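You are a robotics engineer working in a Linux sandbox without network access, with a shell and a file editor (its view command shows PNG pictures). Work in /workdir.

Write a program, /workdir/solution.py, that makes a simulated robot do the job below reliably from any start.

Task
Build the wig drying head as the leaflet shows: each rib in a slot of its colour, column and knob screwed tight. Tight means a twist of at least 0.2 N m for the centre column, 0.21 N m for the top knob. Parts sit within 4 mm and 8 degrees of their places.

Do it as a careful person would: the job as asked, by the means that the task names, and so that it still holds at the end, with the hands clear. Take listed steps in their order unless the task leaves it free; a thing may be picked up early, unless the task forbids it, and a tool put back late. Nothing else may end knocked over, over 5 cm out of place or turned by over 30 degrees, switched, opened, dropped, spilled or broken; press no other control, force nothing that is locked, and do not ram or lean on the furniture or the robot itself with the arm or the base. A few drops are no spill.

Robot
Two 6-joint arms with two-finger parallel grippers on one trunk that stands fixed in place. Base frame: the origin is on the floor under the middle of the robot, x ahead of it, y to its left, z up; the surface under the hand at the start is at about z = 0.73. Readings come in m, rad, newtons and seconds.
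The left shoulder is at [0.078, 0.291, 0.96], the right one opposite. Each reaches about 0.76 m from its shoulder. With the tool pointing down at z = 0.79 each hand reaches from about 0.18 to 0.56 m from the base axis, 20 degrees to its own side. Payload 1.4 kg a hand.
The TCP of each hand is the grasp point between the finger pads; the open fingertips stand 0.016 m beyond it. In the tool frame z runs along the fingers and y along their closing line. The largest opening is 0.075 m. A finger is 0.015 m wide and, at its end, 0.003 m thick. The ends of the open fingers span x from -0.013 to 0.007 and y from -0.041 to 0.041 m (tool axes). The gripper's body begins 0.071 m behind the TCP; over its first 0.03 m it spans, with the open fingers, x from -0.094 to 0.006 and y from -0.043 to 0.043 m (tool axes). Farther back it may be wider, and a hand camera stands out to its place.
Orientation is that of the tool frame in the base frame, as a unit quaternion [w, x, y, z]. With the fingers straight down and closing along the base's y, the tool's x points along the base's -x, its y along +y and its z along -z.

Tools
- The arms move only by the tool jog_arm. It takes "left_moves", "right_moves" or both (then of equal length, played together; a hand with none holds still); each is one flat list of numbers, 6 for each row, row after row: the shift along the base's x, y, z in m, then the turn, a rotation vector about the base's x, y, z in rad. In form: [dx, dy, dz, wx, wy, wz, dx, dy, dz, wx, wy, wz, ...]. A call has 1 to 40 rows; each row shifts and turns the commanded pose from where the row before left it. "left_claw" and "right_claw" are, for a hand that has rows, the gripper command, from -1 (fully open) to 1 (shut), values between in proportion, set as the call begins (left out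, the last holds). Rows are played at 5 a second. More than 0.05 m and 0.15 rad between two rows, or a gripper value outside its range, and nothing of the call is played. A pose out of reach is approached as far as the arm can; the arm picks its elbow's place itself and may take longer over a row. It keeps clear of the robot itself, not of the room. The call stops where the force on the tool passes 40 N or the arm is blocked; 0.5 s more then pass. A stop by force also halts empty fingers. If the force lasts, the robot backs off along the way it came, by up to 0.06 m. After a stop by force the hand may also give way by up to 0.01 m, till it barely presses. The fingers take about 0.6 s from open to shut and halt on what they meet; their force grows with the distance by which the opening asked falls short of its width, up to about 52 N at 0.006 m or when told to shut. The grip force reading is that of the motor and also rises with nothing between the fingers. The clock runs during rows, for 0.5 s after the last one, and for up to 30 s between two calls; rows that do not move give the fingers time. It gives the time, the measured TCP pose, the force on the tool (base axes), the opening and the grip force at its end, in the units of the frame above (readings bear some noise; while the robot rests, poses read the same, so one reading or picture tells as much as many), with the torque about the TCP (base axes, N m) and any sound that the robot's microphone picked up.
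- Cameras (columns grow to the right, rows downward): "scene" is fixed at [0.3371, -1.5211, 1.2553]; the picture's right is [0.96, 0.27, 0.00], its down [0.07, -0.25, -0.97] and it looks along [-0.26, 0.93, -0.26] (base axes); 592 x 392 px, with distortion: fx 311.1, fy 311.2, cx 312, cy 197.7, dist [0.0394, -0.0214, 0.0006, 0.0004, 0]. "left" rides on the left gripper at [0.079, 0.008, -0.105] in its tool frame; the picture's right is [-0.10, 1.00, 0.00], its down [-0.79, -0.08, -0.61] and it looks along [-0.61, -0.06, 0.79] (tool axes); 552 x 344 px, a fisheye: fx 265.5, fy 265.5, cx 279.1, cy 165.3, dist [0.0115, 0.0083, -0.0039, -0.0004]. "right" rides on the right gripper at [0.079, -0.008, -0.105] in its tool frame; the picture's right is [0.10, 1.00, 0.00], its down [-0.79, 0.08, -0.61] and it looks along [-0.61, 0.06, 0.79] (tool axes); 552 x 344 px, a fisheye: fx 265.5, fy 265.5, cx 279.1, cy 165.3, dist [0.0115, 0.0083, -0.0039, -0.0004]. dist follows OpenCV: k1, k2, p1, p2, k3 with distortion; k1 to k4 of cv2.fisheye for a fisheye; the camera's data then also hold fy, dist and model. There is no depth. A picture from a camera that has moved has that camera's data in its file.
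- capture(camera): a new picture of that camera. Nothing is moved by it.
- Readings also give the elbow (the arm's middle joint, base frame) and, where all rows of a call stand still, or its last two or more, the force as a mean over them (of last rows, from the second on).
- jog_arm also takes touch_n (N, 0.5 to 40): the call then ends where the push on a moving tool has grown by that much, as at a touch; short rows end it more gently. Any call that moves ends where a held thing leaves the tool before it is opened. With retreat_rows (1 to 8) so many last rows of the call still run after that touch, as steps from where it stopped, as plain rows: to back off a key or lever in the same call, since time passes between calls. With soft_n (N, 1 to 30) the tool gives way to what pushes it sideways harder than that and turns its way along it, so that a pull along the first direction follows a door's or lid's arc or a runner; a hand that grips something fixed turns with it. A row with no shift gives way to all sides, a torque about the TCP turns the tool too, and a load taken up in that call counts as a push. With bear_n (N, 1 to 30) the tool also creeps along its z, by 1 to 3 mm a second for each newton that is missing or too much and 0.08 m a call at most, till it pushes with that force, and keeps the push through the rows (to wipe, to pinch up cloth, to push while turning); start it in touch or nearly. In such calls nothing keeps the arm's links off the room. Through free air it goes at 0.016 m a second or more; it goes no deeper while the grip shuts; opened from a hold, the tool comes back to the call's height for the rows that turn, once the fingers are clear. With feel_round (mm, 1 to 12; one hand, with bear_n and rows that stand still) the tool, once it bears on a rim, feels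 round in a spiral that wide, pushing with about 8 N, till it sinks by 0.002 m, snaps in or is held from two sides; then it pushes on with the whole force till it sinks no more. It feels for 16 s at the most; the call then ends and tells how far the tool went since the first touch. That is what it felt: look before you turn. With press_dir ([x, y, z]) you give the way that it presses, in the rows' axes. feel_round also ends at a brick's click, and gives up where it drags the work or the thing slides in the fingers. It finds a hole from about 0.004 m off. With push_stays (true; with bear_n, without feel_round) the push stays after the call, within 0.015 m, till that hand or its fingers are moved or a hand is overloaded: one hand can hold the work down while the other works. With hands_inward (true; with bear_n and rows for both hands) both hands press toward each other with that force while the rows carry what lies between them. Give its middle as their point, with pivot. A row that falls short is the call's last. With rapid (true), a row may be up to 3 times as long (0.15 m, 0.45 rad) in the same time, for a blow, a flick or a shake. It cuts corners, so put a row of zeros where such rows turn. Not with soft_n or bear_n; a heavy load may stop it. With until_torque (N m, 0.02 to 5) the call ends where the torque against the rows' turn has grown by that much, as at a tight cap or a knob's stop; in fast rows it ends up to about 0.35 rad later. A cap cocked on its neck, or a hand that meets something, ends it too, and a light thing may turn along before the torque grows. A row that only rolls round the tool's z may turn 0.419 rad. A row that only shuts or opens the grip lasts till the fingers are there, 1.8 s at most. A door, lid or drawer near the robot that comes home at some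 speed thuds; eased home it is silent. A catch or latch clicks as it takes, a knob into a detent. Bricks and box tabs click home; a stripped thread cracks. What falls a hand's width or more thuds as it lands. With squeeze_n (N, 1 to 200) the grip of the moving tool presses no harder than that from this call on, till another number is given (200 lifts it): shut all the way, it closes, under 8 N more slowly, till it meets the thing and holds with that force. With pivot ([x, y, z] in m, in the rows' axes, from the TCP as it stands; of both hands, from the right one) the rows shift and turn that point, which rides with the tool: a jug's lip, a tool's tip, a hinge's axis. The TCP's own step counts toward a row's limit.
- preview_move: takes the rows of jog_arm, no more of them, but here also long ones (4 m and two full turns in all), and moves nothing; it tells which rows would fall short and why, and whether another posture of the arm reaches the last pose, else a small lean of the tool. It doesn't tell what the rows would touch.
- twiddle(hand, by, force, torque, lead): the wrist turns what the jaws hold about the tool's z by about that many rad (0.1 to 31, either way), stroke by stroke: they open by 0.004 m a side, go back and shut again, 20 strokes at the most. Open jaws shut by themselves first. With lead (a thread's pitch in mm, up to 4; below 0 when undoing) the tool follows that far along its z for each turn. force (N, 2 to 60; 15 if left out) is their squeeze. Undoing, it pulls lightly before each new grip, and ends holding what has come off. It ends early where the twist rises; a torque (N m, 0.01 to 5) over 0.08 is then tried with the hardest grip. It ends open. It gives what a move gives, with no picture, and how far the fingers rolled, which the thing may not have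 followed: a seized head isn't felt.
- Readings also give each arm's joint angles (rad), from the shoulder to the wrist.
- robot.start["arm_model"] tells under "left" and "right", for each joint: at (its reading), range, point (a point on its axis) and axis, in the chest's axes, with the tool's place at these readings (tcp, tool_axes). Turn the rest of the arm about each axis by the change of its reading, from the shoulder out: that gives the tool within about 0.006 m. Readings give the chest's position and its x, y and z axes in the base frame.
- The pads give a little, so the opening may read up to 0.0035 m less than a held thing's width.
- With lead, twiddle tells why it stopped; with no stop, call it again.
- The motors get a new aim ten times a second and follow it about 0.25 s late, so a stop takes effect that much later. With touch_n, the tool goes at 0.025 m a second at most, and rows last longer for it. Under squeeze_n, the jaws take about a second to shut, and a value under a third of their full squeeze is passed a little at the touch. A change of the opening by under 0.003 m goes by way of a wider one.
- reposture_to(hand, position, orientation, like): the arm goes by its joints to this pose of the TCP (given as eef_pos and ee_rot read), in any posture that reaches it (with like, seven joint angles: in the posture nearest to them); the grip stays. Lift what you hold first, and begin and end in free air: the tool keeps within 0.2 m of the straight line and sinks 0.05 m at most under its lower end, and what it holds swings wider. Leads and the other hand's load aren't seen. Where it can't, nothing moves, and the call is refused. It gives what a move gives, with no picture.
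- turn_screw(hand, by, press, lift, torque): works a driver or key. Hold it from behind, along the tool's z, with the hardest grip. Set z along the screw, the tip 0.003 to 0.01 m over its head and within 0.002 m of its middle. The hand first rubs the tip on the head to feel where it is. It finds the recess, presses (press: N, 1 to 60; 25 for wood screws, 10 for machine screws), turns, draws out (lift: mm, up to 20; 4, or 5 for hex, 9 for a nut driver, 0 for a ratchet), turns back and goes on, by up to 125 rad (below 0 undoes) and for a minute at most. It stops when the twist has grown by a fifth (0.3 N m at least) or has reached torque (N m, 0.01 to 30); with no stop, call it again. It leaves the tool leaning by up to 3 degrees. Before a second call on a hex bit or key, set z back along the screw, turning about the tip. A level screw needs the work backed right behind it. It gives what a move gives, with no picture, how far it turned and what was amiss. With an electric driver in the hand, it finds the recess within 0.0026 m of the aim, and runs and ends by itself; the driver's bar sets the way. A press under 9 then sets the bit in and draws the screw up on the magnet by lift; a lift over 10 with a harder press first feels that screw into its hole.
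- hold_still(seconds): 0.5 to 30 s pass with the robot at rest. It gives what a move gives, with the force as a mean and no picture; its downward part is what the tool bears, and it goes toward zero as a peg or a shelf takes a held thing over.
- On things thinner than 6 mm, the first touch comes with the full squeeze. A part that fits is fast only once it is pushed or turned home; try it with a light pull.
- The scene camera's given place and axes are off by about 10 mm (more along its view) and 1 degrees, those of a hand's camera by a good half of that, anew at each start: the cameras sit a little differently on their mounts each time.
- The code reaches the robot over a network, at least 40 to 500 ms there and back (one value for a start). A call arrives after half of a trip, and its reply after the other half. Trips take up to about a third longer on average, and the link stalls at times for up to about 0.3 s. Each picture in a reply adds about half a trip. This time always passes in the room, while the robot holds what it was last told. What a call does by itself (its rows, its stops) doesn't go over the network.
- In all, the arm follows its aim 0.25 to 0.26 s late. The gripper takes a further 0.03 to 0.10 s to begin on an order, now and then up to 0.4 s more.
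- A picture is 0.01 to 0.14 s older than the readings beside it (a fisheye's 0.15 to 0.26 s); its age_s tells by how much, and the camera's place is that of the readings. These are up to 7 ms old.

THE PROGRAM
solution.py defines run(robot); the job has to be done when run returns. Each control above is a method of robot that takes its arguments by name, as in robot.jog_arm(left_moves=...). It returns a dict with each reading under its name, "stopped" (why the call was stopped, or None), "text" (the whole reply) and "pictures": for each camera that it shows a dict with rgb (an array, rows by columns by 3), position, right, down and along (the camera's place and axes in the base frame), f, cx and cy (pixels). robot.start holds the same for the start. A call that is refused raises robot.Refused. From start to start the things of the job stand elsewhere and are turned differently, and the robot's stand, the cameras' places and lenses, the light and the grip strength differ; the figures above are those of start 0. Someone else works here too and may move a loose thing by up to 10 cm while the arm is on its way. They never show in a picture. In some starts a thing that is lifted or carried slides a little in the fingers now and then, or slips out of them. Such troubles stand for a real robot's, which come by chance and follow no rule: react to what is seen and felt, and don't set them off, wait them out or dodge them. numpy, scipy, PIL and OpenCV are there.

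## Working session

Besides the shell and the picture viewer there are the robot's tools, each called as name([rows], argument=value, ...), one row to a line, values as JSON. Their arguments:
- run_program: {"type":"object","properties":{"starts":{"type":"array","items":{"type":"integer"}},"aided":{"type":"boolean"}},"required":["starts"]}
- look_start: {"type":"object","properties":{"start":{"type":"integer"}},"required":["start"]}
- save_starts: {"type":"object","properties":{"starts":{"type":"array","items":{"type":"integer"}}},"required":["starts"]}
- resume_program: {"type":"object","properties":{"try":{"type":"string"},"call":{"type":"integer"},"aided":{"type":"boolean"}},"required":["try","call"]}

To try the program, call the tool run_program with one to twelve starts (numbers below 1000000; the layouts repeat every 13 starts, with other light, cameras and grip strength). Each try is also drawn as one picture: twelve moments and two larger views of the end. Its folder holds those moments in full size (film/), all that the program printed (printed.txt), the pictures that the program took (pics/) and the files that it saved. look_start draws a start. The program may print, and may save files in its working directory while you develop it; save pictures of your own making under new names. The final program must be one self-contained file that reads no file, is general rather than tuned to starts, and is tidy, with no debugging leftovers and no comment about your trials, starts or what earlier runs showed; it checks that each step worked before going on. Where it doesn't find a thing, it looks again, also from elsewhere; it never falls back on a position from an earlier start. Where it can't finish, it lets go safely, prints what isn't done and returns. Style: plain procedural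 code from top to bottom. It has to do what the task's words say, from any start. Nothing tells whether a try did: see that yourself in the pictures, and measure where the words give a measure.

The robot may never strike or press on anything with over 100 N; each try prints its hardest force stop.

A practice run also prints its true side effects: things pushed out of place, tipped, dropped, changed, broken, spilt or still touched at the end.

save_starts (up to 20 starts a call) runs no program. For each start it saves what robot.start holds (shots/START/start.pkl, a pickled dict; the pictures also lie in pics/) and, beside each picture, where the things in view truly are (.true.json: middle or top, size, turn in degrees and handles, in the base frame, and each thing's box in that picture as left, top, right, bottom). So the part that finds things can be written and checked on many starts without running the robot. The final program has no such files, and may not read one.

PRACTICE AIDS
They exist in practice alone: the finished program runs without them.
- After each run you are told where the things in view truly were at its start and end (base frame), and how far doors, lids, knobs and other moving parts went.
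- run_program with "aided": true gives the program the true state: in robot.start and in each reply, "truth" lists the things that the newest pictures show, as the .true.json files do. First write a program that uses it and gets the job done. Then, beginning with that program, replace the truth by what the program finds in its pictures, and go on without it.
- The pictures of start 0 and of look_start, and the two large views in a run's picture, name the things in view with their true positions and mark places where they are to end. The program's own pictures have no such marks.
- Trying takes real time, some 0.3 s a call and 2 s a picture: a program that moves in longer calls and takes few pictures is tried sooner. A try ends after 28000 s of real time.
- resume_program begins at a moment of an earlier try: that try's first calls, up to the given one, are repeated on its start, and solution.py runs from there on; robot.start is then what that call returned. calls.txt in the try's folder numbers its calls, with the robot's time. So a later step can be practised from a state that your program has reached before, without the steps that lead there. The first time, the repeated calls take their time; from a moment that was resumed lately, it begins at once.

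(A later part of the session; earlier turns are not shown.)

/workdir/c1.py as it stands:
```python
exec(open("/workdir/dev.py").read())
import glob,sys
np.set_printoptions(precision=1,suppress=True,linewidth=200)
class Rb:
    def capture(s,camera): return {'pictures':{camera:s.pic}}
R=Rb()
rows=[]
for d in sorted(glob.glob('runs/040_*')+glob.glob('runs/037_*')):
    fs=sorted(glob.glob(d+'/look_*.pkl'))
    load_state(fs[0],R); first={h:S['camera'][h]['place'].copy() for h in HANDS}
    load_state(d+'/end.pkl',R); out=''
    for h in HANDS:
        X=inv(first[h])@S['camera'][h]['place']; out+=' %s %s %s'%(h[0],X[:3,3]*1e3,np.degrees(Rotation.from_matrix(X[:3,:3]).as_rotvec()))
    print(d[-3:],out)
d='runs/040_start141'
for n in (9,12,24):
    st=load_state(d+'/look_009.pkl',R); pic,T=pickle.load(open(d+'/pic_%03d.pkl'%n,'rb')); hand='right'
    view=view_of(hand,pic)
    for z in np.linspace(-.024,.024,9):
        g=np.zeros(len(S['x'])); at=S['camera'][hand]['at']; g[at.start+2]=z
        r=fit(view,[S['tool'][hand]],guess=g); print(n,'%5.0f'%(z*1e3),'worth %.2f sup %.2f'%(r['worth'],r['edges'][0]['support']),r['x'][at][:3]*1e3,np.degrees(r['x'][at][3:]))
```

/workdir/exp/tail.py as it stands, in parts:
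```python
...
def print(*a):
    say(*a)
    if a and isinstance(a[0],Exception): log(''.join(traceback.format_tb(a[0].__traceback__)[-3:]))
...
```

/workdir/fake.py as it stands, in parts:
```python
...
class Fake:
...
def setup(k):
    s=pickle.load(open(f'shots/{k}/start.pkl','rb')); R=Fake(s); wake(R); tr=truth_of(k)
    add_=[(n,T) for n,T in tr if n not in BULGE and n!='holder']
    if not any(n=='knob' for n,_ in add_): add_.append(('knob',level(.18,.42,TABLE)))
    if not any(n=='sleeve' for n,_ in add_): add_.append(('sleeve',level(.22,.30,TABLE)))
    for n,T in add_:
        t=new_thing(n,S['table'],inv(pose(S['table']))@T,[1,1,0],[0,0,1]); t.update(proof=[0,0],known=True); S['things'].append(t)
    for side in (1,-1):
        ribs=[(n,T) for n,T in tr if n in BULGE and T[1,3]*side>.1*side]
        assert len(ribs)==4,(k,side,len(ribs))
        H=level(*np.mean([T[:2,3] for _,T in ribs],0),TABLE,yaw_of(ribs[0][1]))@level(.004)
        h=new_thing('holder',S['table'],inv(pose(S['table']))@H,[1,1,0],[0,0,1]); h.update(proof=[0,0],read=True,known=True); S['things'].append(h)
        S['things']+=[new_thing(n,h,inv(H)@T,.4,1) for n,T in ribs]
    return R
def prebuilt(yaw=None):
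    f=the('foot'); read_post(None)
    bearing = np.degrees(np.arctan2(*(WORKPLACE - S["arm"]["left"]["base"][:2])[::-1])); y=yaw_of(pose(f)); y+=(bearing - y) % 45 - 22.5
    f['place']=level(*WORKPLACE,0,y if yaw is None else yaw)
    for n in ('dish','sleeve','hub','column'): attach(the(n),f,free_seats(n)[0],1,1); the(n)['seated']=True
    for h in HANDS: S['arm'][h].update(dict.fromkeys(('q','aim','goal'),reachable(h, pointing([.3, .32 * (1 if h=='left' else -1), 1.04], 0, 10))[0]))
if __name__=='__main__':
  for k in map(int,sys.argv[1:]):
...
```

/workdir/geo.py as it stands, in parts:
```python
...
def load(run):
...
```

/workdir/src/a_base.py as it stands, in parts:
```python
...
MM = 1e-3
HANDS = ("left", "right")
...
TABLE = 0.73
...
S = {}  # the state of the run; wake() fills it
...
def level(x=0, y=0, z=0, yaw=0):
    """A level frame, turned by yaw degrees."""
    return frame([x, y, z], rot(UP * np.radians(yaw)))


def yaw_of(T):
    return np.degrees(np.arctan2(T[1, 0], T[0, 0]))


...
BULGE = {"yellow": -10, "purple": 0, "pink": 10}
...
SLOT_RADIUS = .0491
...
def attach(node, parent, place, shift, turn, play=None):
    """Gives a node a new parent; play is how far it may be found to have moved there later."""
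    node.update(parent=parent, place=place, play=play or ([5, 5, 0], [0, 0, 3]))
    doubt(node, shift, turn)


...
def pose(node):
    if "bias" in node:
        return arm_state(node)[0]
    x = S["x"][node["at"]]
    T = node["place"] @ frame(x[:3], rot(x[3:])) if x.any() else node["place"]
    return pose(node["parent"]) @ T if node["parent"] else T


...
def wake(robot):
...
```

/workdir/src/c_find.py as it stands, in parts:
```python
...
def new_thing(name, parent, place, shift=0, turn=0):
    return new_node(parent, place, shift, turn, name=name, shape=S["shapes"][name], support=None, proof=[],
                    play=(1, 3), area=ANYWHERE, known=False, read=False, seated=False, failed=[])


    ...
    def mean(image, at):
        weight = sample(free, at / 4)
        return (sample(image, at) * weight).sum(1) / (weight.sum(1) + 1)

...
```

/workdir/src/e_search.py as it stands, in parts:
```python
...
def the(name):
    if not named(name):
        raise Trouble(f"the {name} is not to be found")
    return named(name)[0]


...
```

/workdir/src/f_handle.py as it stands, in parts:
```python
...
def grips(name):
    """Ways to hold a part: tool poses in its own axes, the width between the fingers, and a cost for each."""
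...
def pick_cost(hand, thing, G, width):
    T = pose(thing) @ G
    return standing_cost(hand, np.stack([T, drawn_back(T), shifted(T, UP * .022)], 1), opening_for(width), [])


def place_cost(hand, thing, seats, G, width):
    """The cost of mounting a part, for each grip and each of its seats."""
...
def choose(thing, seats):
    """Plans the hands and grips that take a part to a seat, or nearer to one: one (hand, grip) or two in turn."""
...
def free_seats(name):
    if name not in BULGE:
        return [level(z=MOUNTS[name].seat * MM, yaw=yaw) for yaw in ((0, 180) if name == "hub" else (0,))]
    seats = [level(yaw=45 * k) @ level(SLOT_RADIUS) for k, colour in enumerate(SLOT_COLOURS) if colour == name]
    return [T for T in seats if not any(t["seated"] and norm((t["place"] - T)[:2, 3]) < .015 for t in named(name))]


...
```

```bash
cd /workdir && head -3 c1.py c2.py c3.py c4.py c5.py c6.py | cut -c1-200; sed -n 75,392p src/a_base.py
```

```text
==> c1.py <==
exec(open("/workdir/dev.py").read())
import glob,sys
np.set_printoptions(precision=1,suppress=True,linewidth=200)

==> c2.py <==
exec(open("/workdir/dev.py").read())
import glob,sys
np.set_printoptions(precision=1,suppress=True,linewidth=200)

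==> c3.py <==
exec(open("/workdir/dev.py").read())
import glob,sys
np.set_printoptions(precision=1,suppress=True,linewidth=200)

==> c4.py <==
src=open('/workdir/fake.py').read(); exec(src[:src.index('def setup')])
np.set_printoptions(precision=1,suppress=True,linewidth=200)
R=Fake(None); load_state('runs/041_start153/look_072.pkl',R); h='right'; crown=the('crown'); S['reply']={'stopped':None}

==> c5.py <==
src=open('/workdir/fake.py').read(); exec(src[:src.index('def setup')])
np.set_printoptions(precision=1,suppress=True,linewidth=200)
rng=np.random.default_rng(int(sys.argv[1]))

==> c6.py <==
src=open('/workdir/fake.py').read(); exec(src[:src.index('def setup')])
np.set_printoptions(precision=1,suppress=True,linewidth=200)
for d in sorted(glob.glob('runs/040_*'))[int(sys.argv[1])::4]:
def turned(T, turn, about):
    R = rot(turn)
    return frame(about - R @ about, R) @ T


def gap(A, B):
    """Shift and rotation vector, in base axes, that lead from pose A to pose B."""
    R = B[..., :3, :3] @ np.swapaxes(A[..., :3, :3], -1, -2)
    return np.concatenate([B[..., :3, 3] - A[..., :3, 3], Rotation.from_matrix(R).as_rotvec()], -1)


def nearest_rotation(M):
    u, _, v = np.linalg.svd(M)
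    return u @ v


# ---------------------------------------------------------------- shapes (sizes in mm)
# A shape is a list of pieces. A piece may have edges to be matched in pictures (point, direction,
# normals and widths of the two faces that meet there) and a solid that hides things and is avoided.

def line(a, b, n1, n2, w1=.01, w2=.01):
    a, b = np.array(a, float), np.array(b, float)
    n = max(1, round(norm(b - a) / .003))
    return np.c_[a + (b - a) * ((np.arange(n) + .5) / n)[:, None],
                 np.tile(np.r_[unit(b - a), n1, n2, w1, w2], (n, 1))]


def marks(colour, lines):
    """Lines that always show: (from, to, direction that leads away from the colour)."""
    edges = [line(np.multiply(a, MM), np.multiply(b, MM), n, n) for a, b, n in lines]
    return dict(colour=colour, edges=np.vstack(edges), walls=[])


def hull(points):
    P = np.array(points) * MM
    middle = (P.min(0) + P.max(0)) / 2
    return dict(planes=np.unique(ConvexHull(P).equations.round(6), axis=0), corners=P, middle=middle,
                radius=norm(P - middle, axis=1).max() * 1.03)


def solid(colour, profile, half=None, mute=()):
    """A counter-clockwise (x, z) profile, spun round z or, with half, drawn out along y.

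    Corners (spun) or sides (drawn out) listed in mute are not looked for in pictures."""
    o = np.array(profile, float)
    low = o.min(0) - 40
    grid = np.ones((np.ptp(o, axis=0) * 4 + 321).astype(int)[::-1], np.uint8)
    cv2.fillPoly(grid, [np.round((o - low) * 4).astype(np.int32)], 0)
    if half is None:
        ring = np.arange(16) * np.pi / 8
        piece = hull([(x * np.cos(a), x * np.sin(a), z) for x, z in o for a in ring])
        piece["planes"][:, 3] -= .02 * o[:, 0].max() * MM
    else:
        piece = hull([(x, y, z) for x, z in o for y in (-half, half)])
    o = o * MM
    side = np.roll(o, -1, 0) - o
    length, out = norm(side, axis=1), unit(side)[:, ::-1] * [1, -1]
    edges, walls = [np.zeros((0, 14))], []
    for i in set(range(len(o))) - set(mute):
        corner = out[i - 1, 0] * out[i, 1] - out[i - 1, 1] * out[i, 0]
        if half is None:
            n = int(np.clip(o[i, 0] * 2500, 16, 110))
            c, s = np.cos(np.arange(n) * 2 * np.pi / n), np.sin(np.arange(n) * 2 * np.pi / n)
            p, n1, n2 = (np.c_[v[0] * c, v[0] * s, np.full(n, v[1])] for v in (o[i], out[i - 1], out[i]))
            if o[i, 0] > 0 and corner > .05:
                edges.append(np.c_[p, -s, c, 0 * c, n1, n2, np.tile(length[[i - 1, i]], (n, 1))])
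            if out[i, 0] > .95:
                walls.append((o[i], o[i] + side[i]))
        else:
            p, step, n1, n2 = (np.array([v[0], 0, v[1]]) for v in (o[i], side[i], out[i - 1], out[i]))
            y = np.array([0, half * MM, 0])
            edges += [line(p + s * y, p + step + s * y, n2, [0, s, 0], 2 * half * MM) for s in (-1, 1)]
            if corner > .7:
                edges.append(line(p - y, p + y, n1, n2, length[i - 1], length[i]))
    piece.update(colour=colour, edges=np.vstack(edges), walls=walls, half=half, low=low * MM,
                 grid=cv2.distanceTransform(grid, cv2.DIST_L2, 5) * MM / 4)
    return piece


def distance(piece, P):
    """How far points, given in the piece's own axes, lie outside its solid."""
    across = np.hypot(P[..., 0], P[..., 1]) if piece["half"] is None else P[..., 0]
    at = (np.stack([across, P[..., 2]], -1) - piece["low"]) * 4 / MM
    cell = np.clip(at, 0, np.array(piece["grid"].shape[::-1]) - 1)
    i = (cell + .5).astype(int)
    d = piece["grid"][i[..., 1], i[..., 0]] + norm(at - cell, axis=-1) * MM / 4
    if piece["half"] is None:
        return d
    return np.hypot(d, np.maximum(np.abs(P[..., 1]) - piece["half"] * MM, 0))


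def stud(base, top):
    return solid("any", [(0, base), (4, base), (4, top - 1.2), (3, top), (0, top)], mute=(1, 3))


SLOT_COLOURS = ["yellow", "purple", "pink", "purple"] * 2  # every 45 degrees from the hub's x
BULGE = {"yellow": -10, "purple": 0, "pink": 10}
RIB_PROFILE = np.array([  # x, z and the share of the bulge that adds to x
    (-11.3, 0, 0), (11.3, 0, 0), (13, 1.8, 0), (13, 11.8, 0), (19.5, 11.8, 0), (19.7, 15.5, 0), (20.6, 21, .83),
    (27.9, 30, .96), (32.3, 39.7, 1), (34.4, 49.8, 1), (34.7, 59.6, .96), (33.3, 70.1, .95), (29.6, 81.7, .88),
    (23.9, 91.5, .82), (15.8, 100.8, .71), (6.8, 107.9, .6), (-3, 113.3, .46), (-13.2, 117.7, .22), (-23, 121, 0),
    (-24, 129, 0), (-31.8, 129, 0), (-31.8, 111.7, 0), (-28.8, 106.7, 0), (-20, 103.1, .2), (-10, 98.8, .43),
    (-.9, 93.8, .62), (7, 87.2, .72), (13.5, 78, .85), (17.5, 67.9, .92), (19, 57.4, .97), (17.9, 47.1, 1),
    (13.6, 37.2, .96), (7.2, 30.7, .75), (-4, 22.2, .12), (-9.6, 21.3, 0), (-18.2, 16.2, 0), (-18.2, 11.8, 0),
    (-13, 11.8, 0), (-13, 1.8, 0)])
RIB_SPANS = [(9, 30), (11, 28), (13, 26), (15, 24), (17, 23), (19, 22)]  # pairs of corners across the band
SLOT_RADIUS = .0491


def rib_profile(colour):
    profile = RIB_PROFILE[:, :2] + np.outer(RIB_PROFILE[:, 2], [BULGE[colour], 0])
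    profile[6:8, 0] = profile[6:8, 0].clip(min=19)  # the shoulder stands out beyond a narrow band
    return profile


def make_shapes():
    hub = [solid("white", [(0, 0), (71, 0), (71, 12), (17.8, 12), (17.8, 25.7), (0, 25.7)], mute=(1,))]
    for k, colour in enumerate(SLOT_COLOURS):
        R = level(yaw=45 * k)[:3, :3]
        strips = [l for s in (-1, 1) for l in (((38, 9 * s, 12), (62, 9 * s, 12), (0, s, 0)),
                                               ((38, 4 * s, 12), (38, 9 * s, 12), (-1, 0, 0)),
                                               ((62, 4 * s, 12), (62, 9 * s, 12), (1, 0, 0)))]
        hub.append(marks(colour, [[R @ v for v in l] for l in strips]))
    shapes = {
        "foot": [solid("black", [(0, 0), (71.9, 0), (71.9, 9.7), (50, 15.8), (0, 15.8)], mute=(3,)),
                 solid("any", [(0, 16), (8.3, 16), (8.3, 98.3), (0, 98.3)], mute=range(4)), stud(98, 112)],
        "post": [solid("any", [(-4.5, 16), (4.5, 16), (4.5, 98.3), (-4.5, 98.3)], 7, mute=(0,))],
        "dish": [solid("teal", [(8.8, 0), (70, 0), (79.7, 16), (77.5, 16), (68, 3), (16.5, 3), (16.5, 17.7),
                                (8.8, 17.7)], mute=(0, 3, 5))],
        "sleeve": [solid("white", [(8.8, 0), (16, 0), (16, 40), (8.8, 40)], mute=(0,))],
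        "hub": hub,
        "column": [solid("black", [(0, 0), (12.35, 0), (12.35, 103.8), (0, 103.8)]), stud(104, 122)],
        "crown": [solid("white", [(4.4, 7), (31, 7), (31, 0), (33.8, 0), (33.8, 7.6), (29, 12.8), (4.4, 12.8)],
                        mute=(0, 2))],
        "knob": [solid("teal", [(0, 0), (14.8, 0), (14.8, 13.5), (13.6, 13.5), (13.6, 17.5), (0, 17.5)], mute=(2,))],
        "holder": [solid("wood", [(-45, 0), (45, 0), (45, 17.7), (-45, 17.7)], 89.8)]}
    for colour in BULGE:
        shapes[colour] = [solid(colour, rib_profile(colour), 2.5)]
    return shapes


@lru_cache(None)
def gripper_shape(opening):
    """Finger edges as the hand's own camera sees them, then the solids of the gripper."""
    lines = []
    solids = [hull([(x, y, z) for x in (-94, 10) for y in (-48, 48) for z in (-160, -72)])]
    for s, outer in ((1, [(6.9, 24.2, -46.1), (8.7, 6.2, -9.2), (9.6, 1.6, 13.3)]),
                     (-1, [(9.8, 19.3, -45), (8.9, 6.6, -12.4), (8.7, 1.9, 15.2)])):
        def side(points):
            return np.array(points, float) * [1, s, 1] + [0, s * opening / MM / 2, 0]
        o, i = side(outer + [(7, 0, 16)]), side([(-3.6, 0, 16), (-19, 0, -2.7), (-38, 0, -33)])
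        lines += [(o[0], o[1], [0, s, 0]), (o[1], o[2], [0, s, 0]), (o[2], o[3], [0, 0, 1])]
        if opening > .04:
            lines += [(i[0], i[1], [0, -s, 0]), (i[1], i[2], [0, -s, 0])]
        waist = [(9.5, 0, -12), (9.5, 8, -12), (-26, 0, -12), (-20, 8, -12)]
        solids += [hull(side(waist + [(x, y, 16.5) for x in (-4.5, 9.5) for y in (0, 2.5)])),
                   hull(side(waist + [(9, 0, -72), (9, 27, -45), (9, 28, -72), (-64, 0, -72), (-45, 20, -45),
                                      (-64, 20, -72)])),
                   hull(side([(x, y, z) for x in (-64, 9) for y in (-25 if s > 0 else 0, 28) for z in (-85, -65)]))]
    return [marks("black", lines)], solids


# ---------------------------------------------------------------- arms

JOINTS = [0, 1, 3, 4, 5, 6]  # the readings that belong to real joints
SLACK = np.array([5, 13, 12, 9, 7, 7]) * 1e-3  # rad by which friction holds a joint back
SPRING = np.array([80, 80, 80, 20, 10, 10])  # N m a rad


def chain(hand, Q):
    """For rows of joint angles: the tool poses, and the place and direction of each joint's axis."""
    arm = S["arm"][hand]
    T = np.tile(arm["chest"], (len(Q), 1, 1))
    points, axes = [], []
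    for k, (axis, point) in enumerate(zip(arm["axes"], arm["points"])):
        points.append(T[:, :3, :3] @ point + T[:, :3, 3])
        axes.append(T[:, :3, :3] @ axis)
        angle = (Q[:, k] - arm["zero"][k])[:, None, None]
        T = T @ (np.eye(4) + np.sin(angle) * arm["screws"][k] + (1 - np.cos(angle)) * arm["squares"][k])
    return T @ arm["flange"], np.stack(points, 1), np.stack(axes, 1)


def jacobian(T, points, axes):
    return np.concatenate([cross(axes, T[:, None, :3, 3] - points), axes], 2).transpose(0, 2, 1)


def tool_poses(hand, Q):
    """Where the tool truly is when the joints read Q."""
    return chain(hand, np.atleast_2d(Q) + S["arm"][hand]["bias"])[0] @ S["tool"][hand]["place"]


def joints_for(hand, poses):
    """Readings that bring the tool to true poses, and the room (rad) left to the joints' ends."""
    arm = S["arm"][hand]
    goal = np.reshape(poses, (-1, 4, 4)) @ inv(S["tool"][hand]["place"])
    wrist = put(goal, [[-.043, 0, -.18]])[:, 0] - arm["base"]
    bearing = np.arctan2(wrist[:, 1], wrist[:, 0])
    back = goal[:, :3, 0] - goal[:, :3, 2]
    roll = np.arctan2(-back[:, 1], -back[:, 0]) - bearing
    Q = np.tile([0, .4, 1.8, .6, 1.57, 0], (len(goal), 1))
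    Q[:, 0], Q[:, 5] = -bearing, np.clip((roll + np.pi) % (2 * np.pi) - np.pi, -2, 2)
    weight = np.array([1, 1, 1, .25, .25, .25])
    error = np.ones(len(goal))
    for _ in range(30):
        busy = error > 2e-5
        if not busy.any():
            break
        T, points, axes = chain(hand, Q[busy])
        miss = gap(T, goal[busy]) * weight
        J = jacobian(T, points, axes) * weight[:, None]
        JT = J.transpose(0, 2, 1)
        step = (JT @ np.linalg.solve(J @ JT + 5e-5 * np.eye(6), miss[..., None]))[..., 0]
        step /= np.maximum(1, np.abs(step).max(1, keepdims=True) / .4)
        Q[busy] = np.clip(Q[busy] + step, arm["low"] - .1, arm["high"] + .1)
        error[busy] = norm(miss, axis=1)
    Q -= arm["bias"]
    room = np.minimum(Q - arm["low"], arm["high"] - Q)
    room[:, 2] = np.minimum(room[:, 2], Q[:, 2] - .5)  # an arm near full stretch has no room either
    return Q, np.where(error < 2e-4, room.min(1), -1)


# ---------------------------------------------------------------- the filter
# A node has a place in its parent's axes and six numbers of the filter's state: a shift and a turn
# in its own axes. The root of each hand is its arm, whose six numbers are errors of the readings.

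def doubt(node, shift, turn, add=False):
    """Sets, or adds to, how unsure a node's place is (mm and degrees, in its own axes)."""
    at = node["at"]
    if not add:
        S["P"][at, :] = S["P"][:, at] = 0
    S["P"][at, at] += np.diag(np.r_[np.ones(3) * shift * MM, np.radians(np.ones(3) * turn)] ** 2)


def new_node(parent, place, shift=0, turn=0, **more):
    n = len(S["P"])
    S["P"], S["x"] = np.pad(S["P"], (0, 6)), np.zeros(n + 6)
    node = dict(parent=parent, place=place, at=slice(n, n + 6), **more)
    S["nodes"].append(node)
    doubt(node, shift, turn)
    return node


def attach(node, parent, place, shift, turn, play=None):
    """Gives a node a new parent; play is how far it may be found to have moved there later."""
    node.update(parent=parent, place=place, play=play or ([5, 5, 0], [0, 0, 3]))
    doubt(node, shift, turn)


def arm_state(arm):
    q = arm["q"] + arm["bias"] + S["x"][arm["at"]]
    if not np.array_equal(q, arm.get("solved")):
        T, points, axes = (v[0] for v in chain(arm["hand"], q[None]))
        arm.update(solved=q, state=(T, np.c_[cross(points, axes), axes].T))
    return arm["state"]


def pose(node):
    if "bias" in node:
        return arm_state(node)[0]
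    x = S["x"][node["at"]]
    T = node["place"] @ frame(x[:3], rot(x[3:])) if x.any() else node["place"]
    return pose(node["parent"]) @ T if node["parent"] else T


def twist_of(node):
    """How the filter's state moves a node: the velocity at the origin, then the rate of turn."""
    twist = twist_of(node["parent"]) if node["parent"] else np.zeros((6, len(S["x"])))
    own = twist[:, node["at"]]
    if "bias" in node:
        own[:] = arm_state(node)[1]
    else:
        T = pose(node)
        own[:3, :3] = own[3:, 3:] = T[:3, :3]
        own[:3, 3:] = cross(T[:3, 3], T[:3, :3].T).T
    return twist


def rides_on(node, carrier):
    return node is carrier or (node["parent"] is not None and rides_on(node["parent"], carrier))


def told_pose(reply, hand):
    w, x, y, z = reply[hand + "_ee_rot"]
    return frame(reply[hand + "_eef_pos"], Rotation.from_quat([x, y, z, w]).as_matrix())


def wake(robot):
    start = robot.start
    S.clear()
    S.update(robot=robot, reply=start, shapes=make_shapes(), P=np.zeros((0, 0)), nodes=[], things=[],
             arm={}, tool={}, camera={}, lens={}, table_colour={}, table_votes=0, missing=[], held=dict.fromkeys(HANDS),
             dice=np.random.default_rng(0))
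    S["table"] = new_node(None, level(z=TABLE), [0, 0, 1], 0)
    chest = frame(start["chest position"], nearest_rotation(np.array(start["chest axes"]).T))
    for hand in HANDS:
        model = start["arm_model"][hand]
        axes, points, limits = (np.array(model[key])[JOINTS] for key in ("axis", "point", "range"))
        screws = np.zeros((6, 4, 4))
        screws[:, :3, :3] = cross(np.eye(3), unit(axes)[:, None])
        screws[:, :3, 3] = cross(points, unit(axes))
        q = np.array(start[hand + "_joint angles"])[JOINTS]
        arm = S["arm"][hand] = new_node(
            None, None, hand=hand, chest=chest, axes=unit(axes), points=points, screws=screws,
            squares=screws @ screws, zero=np.array(model["at"])[JOINTS], low=limits[:, 0], high=limits[:, 1],
            flange=frame(model["tcp"], nearest_rotation(np.array(model["tool_axes"]).T)),
            base=put(chest, points[0]), bias=np.zeros(6), q=q, aim=q, goal=q, lead=np.zeros(6),
            opening=round(start[hand + "_opening"], 4))
        J = jacobian(*chain(hand, q[None]))[0, :3]
        S["P"][arm["at"], arm["at"]] = inv(np.eye(6) / .035 ** 2 + J.T @ J / .008 ** 2)
        tool = S["tool"][hand] = new_node(arm, np.eye(4), 3, [1, 1, 1.5], name="fingers")
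        picture = start["pictures"][hand]
        eye = frame(picture["position"], nearest_rotation(np.array([picture[k] for k in ("right", "down", "along")]).T))
        mount = inv(told_pose(start, hand)) @ eye
        S["camera"][hand] = new_node(tool, mount, 5, .5, told=mount, found=False)
        S["lens"][hand] = dict(hand=hand, f=np.array([picture["f"], picture["fy"]]), k=picture["dist"],
                               centre=np.array([picture["cx"], picture["cy"]]),
                               size=np.array(picture["rgb"].shape[1::-1]))
```

```bash
cd /workdir && cat runs/042_start2012/pics/394_right.json | head -c 700; echo; python3 - <<'E'
import cv2,numpy as np
ims=[cv2.imread(f'/workdir/runs/042_start2012/pics/{n}.png')[::-1,::-1] for n in ('381_right','382_left','385_right','389_right','392_right','394_right')]
cv2.imwrite('/workdir/v/a.png',np.vstack([np.hstack(ims[i:i+2]) for i in (0,2,4)]))
E
```

```text
{"position": [0.5512, -0.228, 0.8741], "right": [-0.0596, 0.9982, 0.007], "down": [0.2122, 0.0057, 0.9772], "along": [0.9754, 0.0596, -0.2122], "f": 265.5, "cx": 279.1, "cy": 165.3, "fy": 265.5, "dist": [0.0115, 0.0083, -0.0039, -0.0004], "model": "fisheye", "age_s": 0.162}
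```

View /workdir/v/a.png

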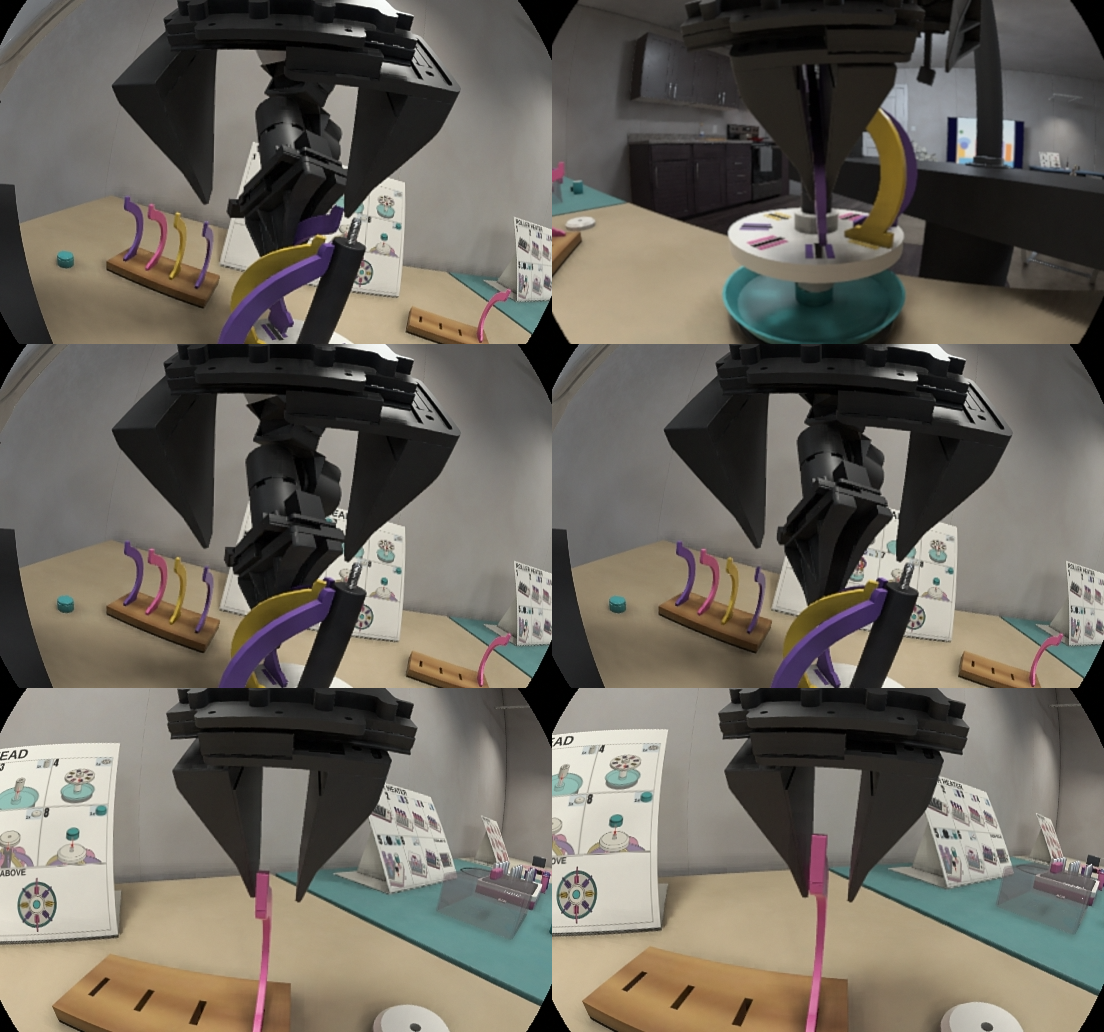

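```bash
cd /workdir && cat > mc.py <<'E'
"""Monte-Carlo planner test with noise. usage: mc.py seed0 seed1"""
src=open('/workdir/fake.py').read(); exec(src[:src.index("if __name__=='__main__'")])
import builtins
def lay(k,items,holders):
    s=pickle.load(open(f'shots/{k}/start.pkl','rb')); R=Fake(s); wake(R)
    for n,(x,y,yaw) in items.items():
        t=new_thing(n,S['table'],level(x,y,0,yaw),[1,1,0],[0,0,1]); t.update(proof=[0,0],known=True); S['things'].append(t)
    for ribs in holders:
        ribs=[(n,level(x,y,.7355,yaw)@level((-BULGE[n]/2-1.45)*MM)) for n,x,y,yaw in ribs]
        H=level(*np.mean([T[:2,3] for _,T in ribs],0),TABLE,yaw_of(ribs[0][1]))@level(.004)
        h=new_thing('holder',S['table'],inv(pose(S['table']))@H,[1,1,0],[0,0,1]); h.update(proof=[0,0],read=True,known=True); S['things'].append(h)
        S['things']+=[new_thing(n,h,inv(H)@T,.4,1) for n,T in ribs]
    return R
def s2012():
    return lay(1,dict(foot=(.453,.036,-83),dish=(.252,.173,0),sleeve=(.25,.314,0),hub=(.481,-.171,-55),crown=(.67,-.338,0),column=(.511,-.334,0),knob=(.248,.416,0)),
      [[('yellow',.401,.302,30),('purple',.36,.383,30),('pink',.387,.346,30),('purple',.428,.266,30)],[('yellow',.664,-.126,2),('purple',.668,-.081,2),('pink',.676,-.216,2),('purple',.67,-.171,2)]])
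def s2009():
    return lay(1,dict(foot=(.47,.065,-55),dish=(.254,.158,0),sleeve=(.235,.344,0),hub=(.48,-.16,-55),crown=(.637,-.344,0),column=(.549,-.32,0),knob=(.297,.431,0)),
      [[('yellow',.412,.28,64),('purple',.333,.324,64),('pink',.376,.309,64),('purple',.454,.264,64)],[('yellow',.669,-.119,34),('purple',.648,-.079,34),('pink',.728,-.188,34),('purple',.699,-.153,34)]])
E
cat > m1.py <<'E'
exec(open('/workdir/mc.py').read())
R=s2012(); prebuilt(-70); the('foot')['place']=level(.327,.037,0,-70)
hub=the('hub'); rs=[t for t in S['things'] if t['name'] in BULGE and pose(t)[1,3]<0]
print([ (t['name'],t['place'][2,3]) for t in rs])
for t,k in zip([rs[0],rs[1],rs[3]],(4,5,3)): attach(t,hub,level(yaw=45*k)@level(SLOT_RADIUS),.4,1); t['seated']=True
pink=rs[2]; seats=free_seats('pink'); plan,seat=choose(pink,seats)
print([(h,g[:3,3]*1e3,np.degrees(np.arccos(-g[2,2])),g[:3,2]) for h,g in plan],yaw_of(pose(hub)@seat))
G,w,_=grips('pink')
for h in HANDS:
    pc=pick_cost(h,pink,G,w); pl=place_cost(h,pink,seats,G,w)
    print(h,'pick'); print(pc.reshape(12,13))
    for j in range(2): print(h,'seat',yaw_of(pose(hub)@seats[j])); print(pl[:,j].reshape(12,13))
E
python3 m1.py | sed 's/ inf/   ./g'
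```

```text
[('yellow', np.float64(0.00550000000000006)), ('purple', np.float64(0.00550000000000006)), ('pink', np.float64(0.00550000000000006)), ('purple', np.float64(0.00550000000000006))]
[('right', array([19.94,  0.  , 93.18]), np.float64(40.00000000000001), array([ 0.64,  0.  , -0.77]))] 20.000000000000004
left pick
[[inf   .   .   .   .   .   .   .   .   .   .   .   .]
 [inf   .   .   .   .   .   .   .   .   .   .   .   .]
 [inf   .   .   .   .   .   .   .   .   .   .   .   .]
 [inf   .   .   .   .   .   .   .   .   .   .   .   .]
 [inf   .   .   .   .   .   .   .   .   .   .   .   .]
 [inf   .   .   .   .   .   .   .   .   .   .   .   .]
 [inf   .   .   .   .   .   .   .   .   .   .   .   .]
 [inf   .   .   .   .   .   .   .   .   .   .   .   .]
 [inf   .   .   .   .   .   .   .   .   .   .   .   .]
 [inf   .   .   .   .   .   .   .   .   .   .   .   .]
 [inf   .   .   .   .   .   .   .   .   .   .   .   .]
 [inf   .   .   .   .   .   .   .   .   .   .   .   .]]
left seat 20.000000000000004
[[   . 0.99    .    .    .    .    .    .    .    .    .    .    .]
 [   .    .    .    .    .    .    .    .    .    .    .    .    .]
 [   .    . 0.62    .    .    .    .    .    .    .    .    .    .]
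 [   .    .    .    .    .    .    .    .    .    .    .    .    .]
 [   .    . 0.64 0.51 0.52 0.61 0.89    .    .    .    .    .    .]
 [   .    .    .    .    .    .    .    .    .    .    .    .    .]
 [   .    . 0.81 0.67 0.72 0.96    .    .    .    .    .    .    .]
 [   .    .    .    .    .    .    .    .    .    .    .    .    .]
 [   .    . 1.28    .    .    .    .    .    .    .    .    .    .]
 [   .    .    .    .    .    .    .    .    .    .    .    .    .]
 [   .    .    .    .    .    .    .    .    .    .    .    .    .]
 [   .    .    .    .    .    .    .    .    .    .    .    .    .]]
left seat -160.00000000000003
[[0.55 0.62    .    .    .    .    .    .    .    .    .    .    .]
 [   .    .    . 0.7  0.53 0.55 0.86    .    .    .    .    .    .]
 [0.49 0.46 0.58    . 1.23    .    .    .    .    .    .    .    .]
 [   .    .    . 0.55 0.48 0.48 0.56 1.15    .    .    .    .    .]
 [0.53 0.48 0.52 0.62 0.88    .    .    .    .    .    .    .    .]
 [   .    . 0.71 0.55 0.5  0.5  0.53 0.65    .    .    .    .    .]
 [0.63 0.62 0.66 0.8  1.34    .    .    .    .    .    .    .    .]
 [   .    . 1.01 0.7  0.61 0.58 0.58 0.64 0.96    .    .    .    .]
 [1.03 1.03 1.16    .    .    .    .    .    .    .    .    .    .]
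 [   .    .    .    .    . 0.94 0.9  0.92 1.07    .    .    .    .]
 [   .    .    .    .    .    .    .    .    .    .    .    .    .]
 [   .    .    .    .    .    .    .    .    .    .    .    .    .]]
right pick
[[   .    .    .    .    .    .    .    . 1.49    .    .    .    .]
 [   .    .    .    .    .    .    .    .    .    .    .    .    .]
 [   .    .    .    .    .    .    .    .    .    .    .    .    .]
 [   .    .    .    .    .    .    .    .    .    .    .    .    .]
 [   .    .    .    .    .    . 1.36 1.04 1.13 1.07 1.07    .    .]
 [   .    .    .    .    .    .    .    .    .    .    .    .    .]
 [   .    .    .    .    .    . 1.1  1.02 1.   1.01 1.07 1.44    .]
 [   .    .    .    .    .    .    .    .    .    .    .    .    .]
 [   .    .    .    .    .    . 0.97 0.93 0.9  0.89 0.94 1.55    .]
 [   .    .    .    .    .    .    .    .    .    .    .    .    .]
 [   .    .    .    .    . 1.34 0.86 0.83 0.81 0.82 0.88 1.7     .]
 [   .    .    .    .    .    .    .    .    .    .    .    .    .]]
right seat 20.000000000000004
[[   .    .    .    .    .    .    .    .    .    .    .    .    .]
 [   .    .    .    .    .    .    .    .    .    .    .    .    .]
 [   .    .    .    . 0.95    .    .    .    .    .    .    .    .]
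 [   .    .    .    .    .    .    .    .    .    .    .    .    .]
 [   .    .    .    . 0.53 0.59 0.86    .    .    .    .    .    .]
 [   .    .    .    .    .    .    .    .    .    .    .    .    .]
 [   .    .    . 1.21 0.72 0.93    .    .    .    .    .    .    .]
 [   .    .    .    .    .    .    .    .    .    .    .    .    .]
 [   .    .    .    .    .    .    .    .    .    .    .    .    .]
 [   .    .    .    .    .    .    .    .    .    .    .    .    .]
 [   .    .    .    .    .    .    .    .    .    .    .    .    .]
 [   .    .    .    .    .    .    .    .    .    .    .    .    .]]
right seat -160.00000000000003
[[   .    .    .    .    .    .    .    .    .    .    .    .    .]
 [   .    .    . 0.69 0.48 0.48 0.77    .    .    .    .    .    .]
 [   .    .    .    .    .    .    .    .    .    .    .    .    .]
 [   .    .    . 0.53 0.43 0.4  0.46 0.96    .    .    .    .    .]
 [   .    .    .    .    .    .    .    .    .    .    .    .    .]
 [   .    . 0.76 0.52 0.44 0.41 0.43 0.51    .    .    .    .    .]
 [   .    .    .    .    .    .    .    .    .    .    .    .    .]
 [   .    . 1.16 0.68 0.55 0.5  0.49 0.55 0.74    .    .    .    .]
 [   .    .    .    .    .    .    .    .    .    .    .    .    .]
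 [   .    .    .    .    . 0.87 0.82 0.85 0.96    .    .    .    .]
 [   .    .    .    .    .    .    .    .    .    .    .    .    .]
 [   .    .    .    .    .    .    .    .    .    .    .    .    .]]
```

```bash
cd /workdir && head -5 runs/042_start2005/calls.txt | cut -c1-300; grep -v -E "^[0-9]+ [0-9.]+ s (jog_arm|capture|preview_move)$" runs/042_start2005/calls.txt | head; cat runs/042_start2005/printed.txt; awk '{printf "%s%s", (NR%50==1?"\n"$1"@"$2" ":""), substr($4,1,1)}' runs/042_start2005/calls.txt; ls runs/042_start2005/film
```

```text
1 0.2 s preview_move
2 1.5 s jog_arm
3 1.7 s capture
4 3.1 s preview_move
5 5.2 s jog_arm
the column is tight: 0.32 N m
the left hand was stopped: stopped in row 20 (left hand): the force on the tool passed its limit at 40 N (the readings are from after the stop); the commanded pose is now the measured one
the purple is not where it was
the knob is tight: 0.32 N m
the head is built

1@0.2 pjcpjcpjcpjcpjcpjcpjcpjcjcjjjjjjpjpjpjccjjccjjjcjj
51@68.8 jcpjpjcjcjjjjjjjjjjjcpjcjcjjjjjjpjpjccjccjjcjjjcpj
101@142.5 cjcjjjjjjpjpjpjccjjccjjjcjjjjcpjcjcjjjjjpjpjccjccj
151@219.8 jjcjjjjcpjpjcjcjjjjjjjjjjjjjjjjjjjjjjjjjjjjjjjjjjj
201@335.0 jjjjcpjcjcjjjjjpjpjpjcjcjjjjjpjpjpjccjccjjcjjjcpjc
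251@409.1 jcjjjjjjpjpjcjcjjjjjpjpjccjccjjcjjjcpjcjcjjjjjjpjp
301@482.2 jcjcjjjjjpjpjccjjjccjjcjjjcpjcjcjjjjjpjpjcjcjjjjjp
351@545.0 jpjccjccjjcjjjcpjcjcjjjjpjpjpjccjjjccjjjjpjjjjccjj
401@622.3 cjjjcpjcjcjjjjjjpjpjccjccjjjjjccjjjjjjccjjcjjjcpjc
451@693.6 jcjpjcpjcpjcjcjjjjjjpjpjpjccjccjjcjjjcpjcjcjjjjpjp
501@773.6 jccjccjjcjjjcpjcpjcpjcpjcpjcjcjjjjjjpjpjpjccjccjjc
551@841.0 jjjcpjcjcjjjjjjpjpjpjccjccjjjcjjjjcpjpjcjcjjjjjjjj
601@938.9 jjjjjjjjjjjjjjjjjjjjjjjjjjjjjjjjjjjjjjjjjcpjcpjcpj
651@1054.0 cpjcpjpj00_0s.png
01_34s.png
02_85s.png
03_122s.png
04_175s.png
05_251s.png
06_325s.png
07_454s.png
08_635s.png
09_785s.png
10_918s.png
11_1063s.png
```

```bash
cd /workdir && cat > pv.py <<'E'
import cv2,numpy as np,glob,sys
d=glob.glob('/workdir/runs/*'+sys.argv[1])[-1]; a,b=int(sys.argv[2]),int(sys.argv[3]); cols=int(sys.argv[4]) if len(sys.argv)>4 else 2
calls=[l.split() for l in open(d+'/calls.txt')]; caps=[c for c in calls if c[3]=='capture']
pics=sorted([f for f in glob.glob(d+'/pics/*.png') if '/000_' not in f],key=lambda f:int(f.split('/')[-1].split('_')[0]))
print(len(caps),len(pics)); print(' '.join(f'{c[0]}@{c[1]}{c[3][0]}' for c in calls[a-1:b]))
ims=[]
for c,f in zip(caps,pics):
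    if a<=int(c[0])<=b:
        im=np.ascontiguousarray(cv2.imread(f)[::-1,::-1]); im=(255*(im/255.)**.75).astype(np.uint8); cv2.putText(im,f'{c[0]} {f.split("_")[-1][:-4]}',(5,18),0,.6,(0,255,255),2); ims.append(im)
while len(ims)%cols: ims.append(ims[0]*0)
cv2.imwrite('/workdir/v/a.png',np.vstack([np.hstack(ims[i:i+cols]) for i in range(0,len(ims),cols)]))
E
python3 pv.py 2005 378 402
```

```text
154 154
378@585.7j 379@587.1p 380@589.8j 381@590.0c 382@590.5c 383@592.1j 384@593.0j 385@593.9j 386@594.0c 387@594.5c 388@602.4j 389@603.5j 390@604.6j 391@605.7j 392@607.3p 393@608.9j 394@610.2j 395@611.1j 396@612.0j 397@612.1c 398@612.7c 399@621.2j 400@622.1j 401@622.3c 402@623.5j
```

View /workdir/v/a.png

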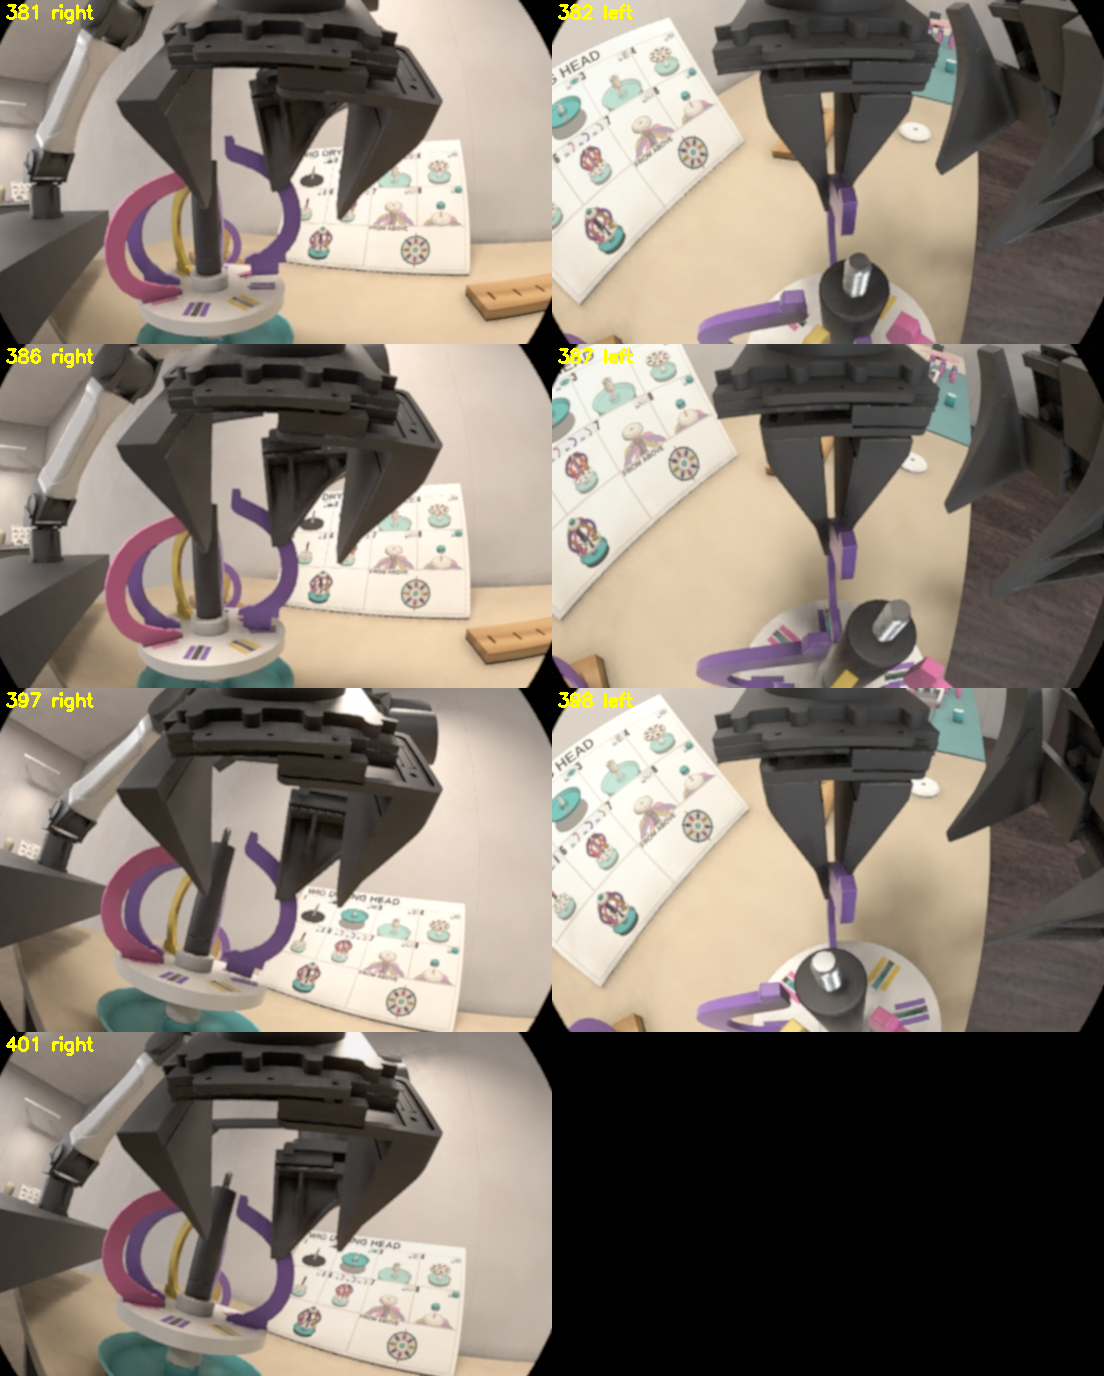

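```bash
cd /workdir && python3 pv.py 2005 417 448
```

```text
154 154
417@639.3p 418@643.5j 419@645.2p 420@646.8j 421@646.9c 422@647.4c 423@649.2j 424@649.4c 425@649.8c 426@654.7j 427@655.6j 428@656.9j 429@658.5j 430@659.5j 431@659.6c 432@660.0c 433@668.8j 434@669.7j 435@670.8j 436@672.1j 437@673.2j 438@674.1j 439@674.3c 440@674.7c 441@683.3j 442@684.4j 443@684.6c 444@685.7j 445@686.9j 446@688.1j 447@688.3c 448@689.1p
```

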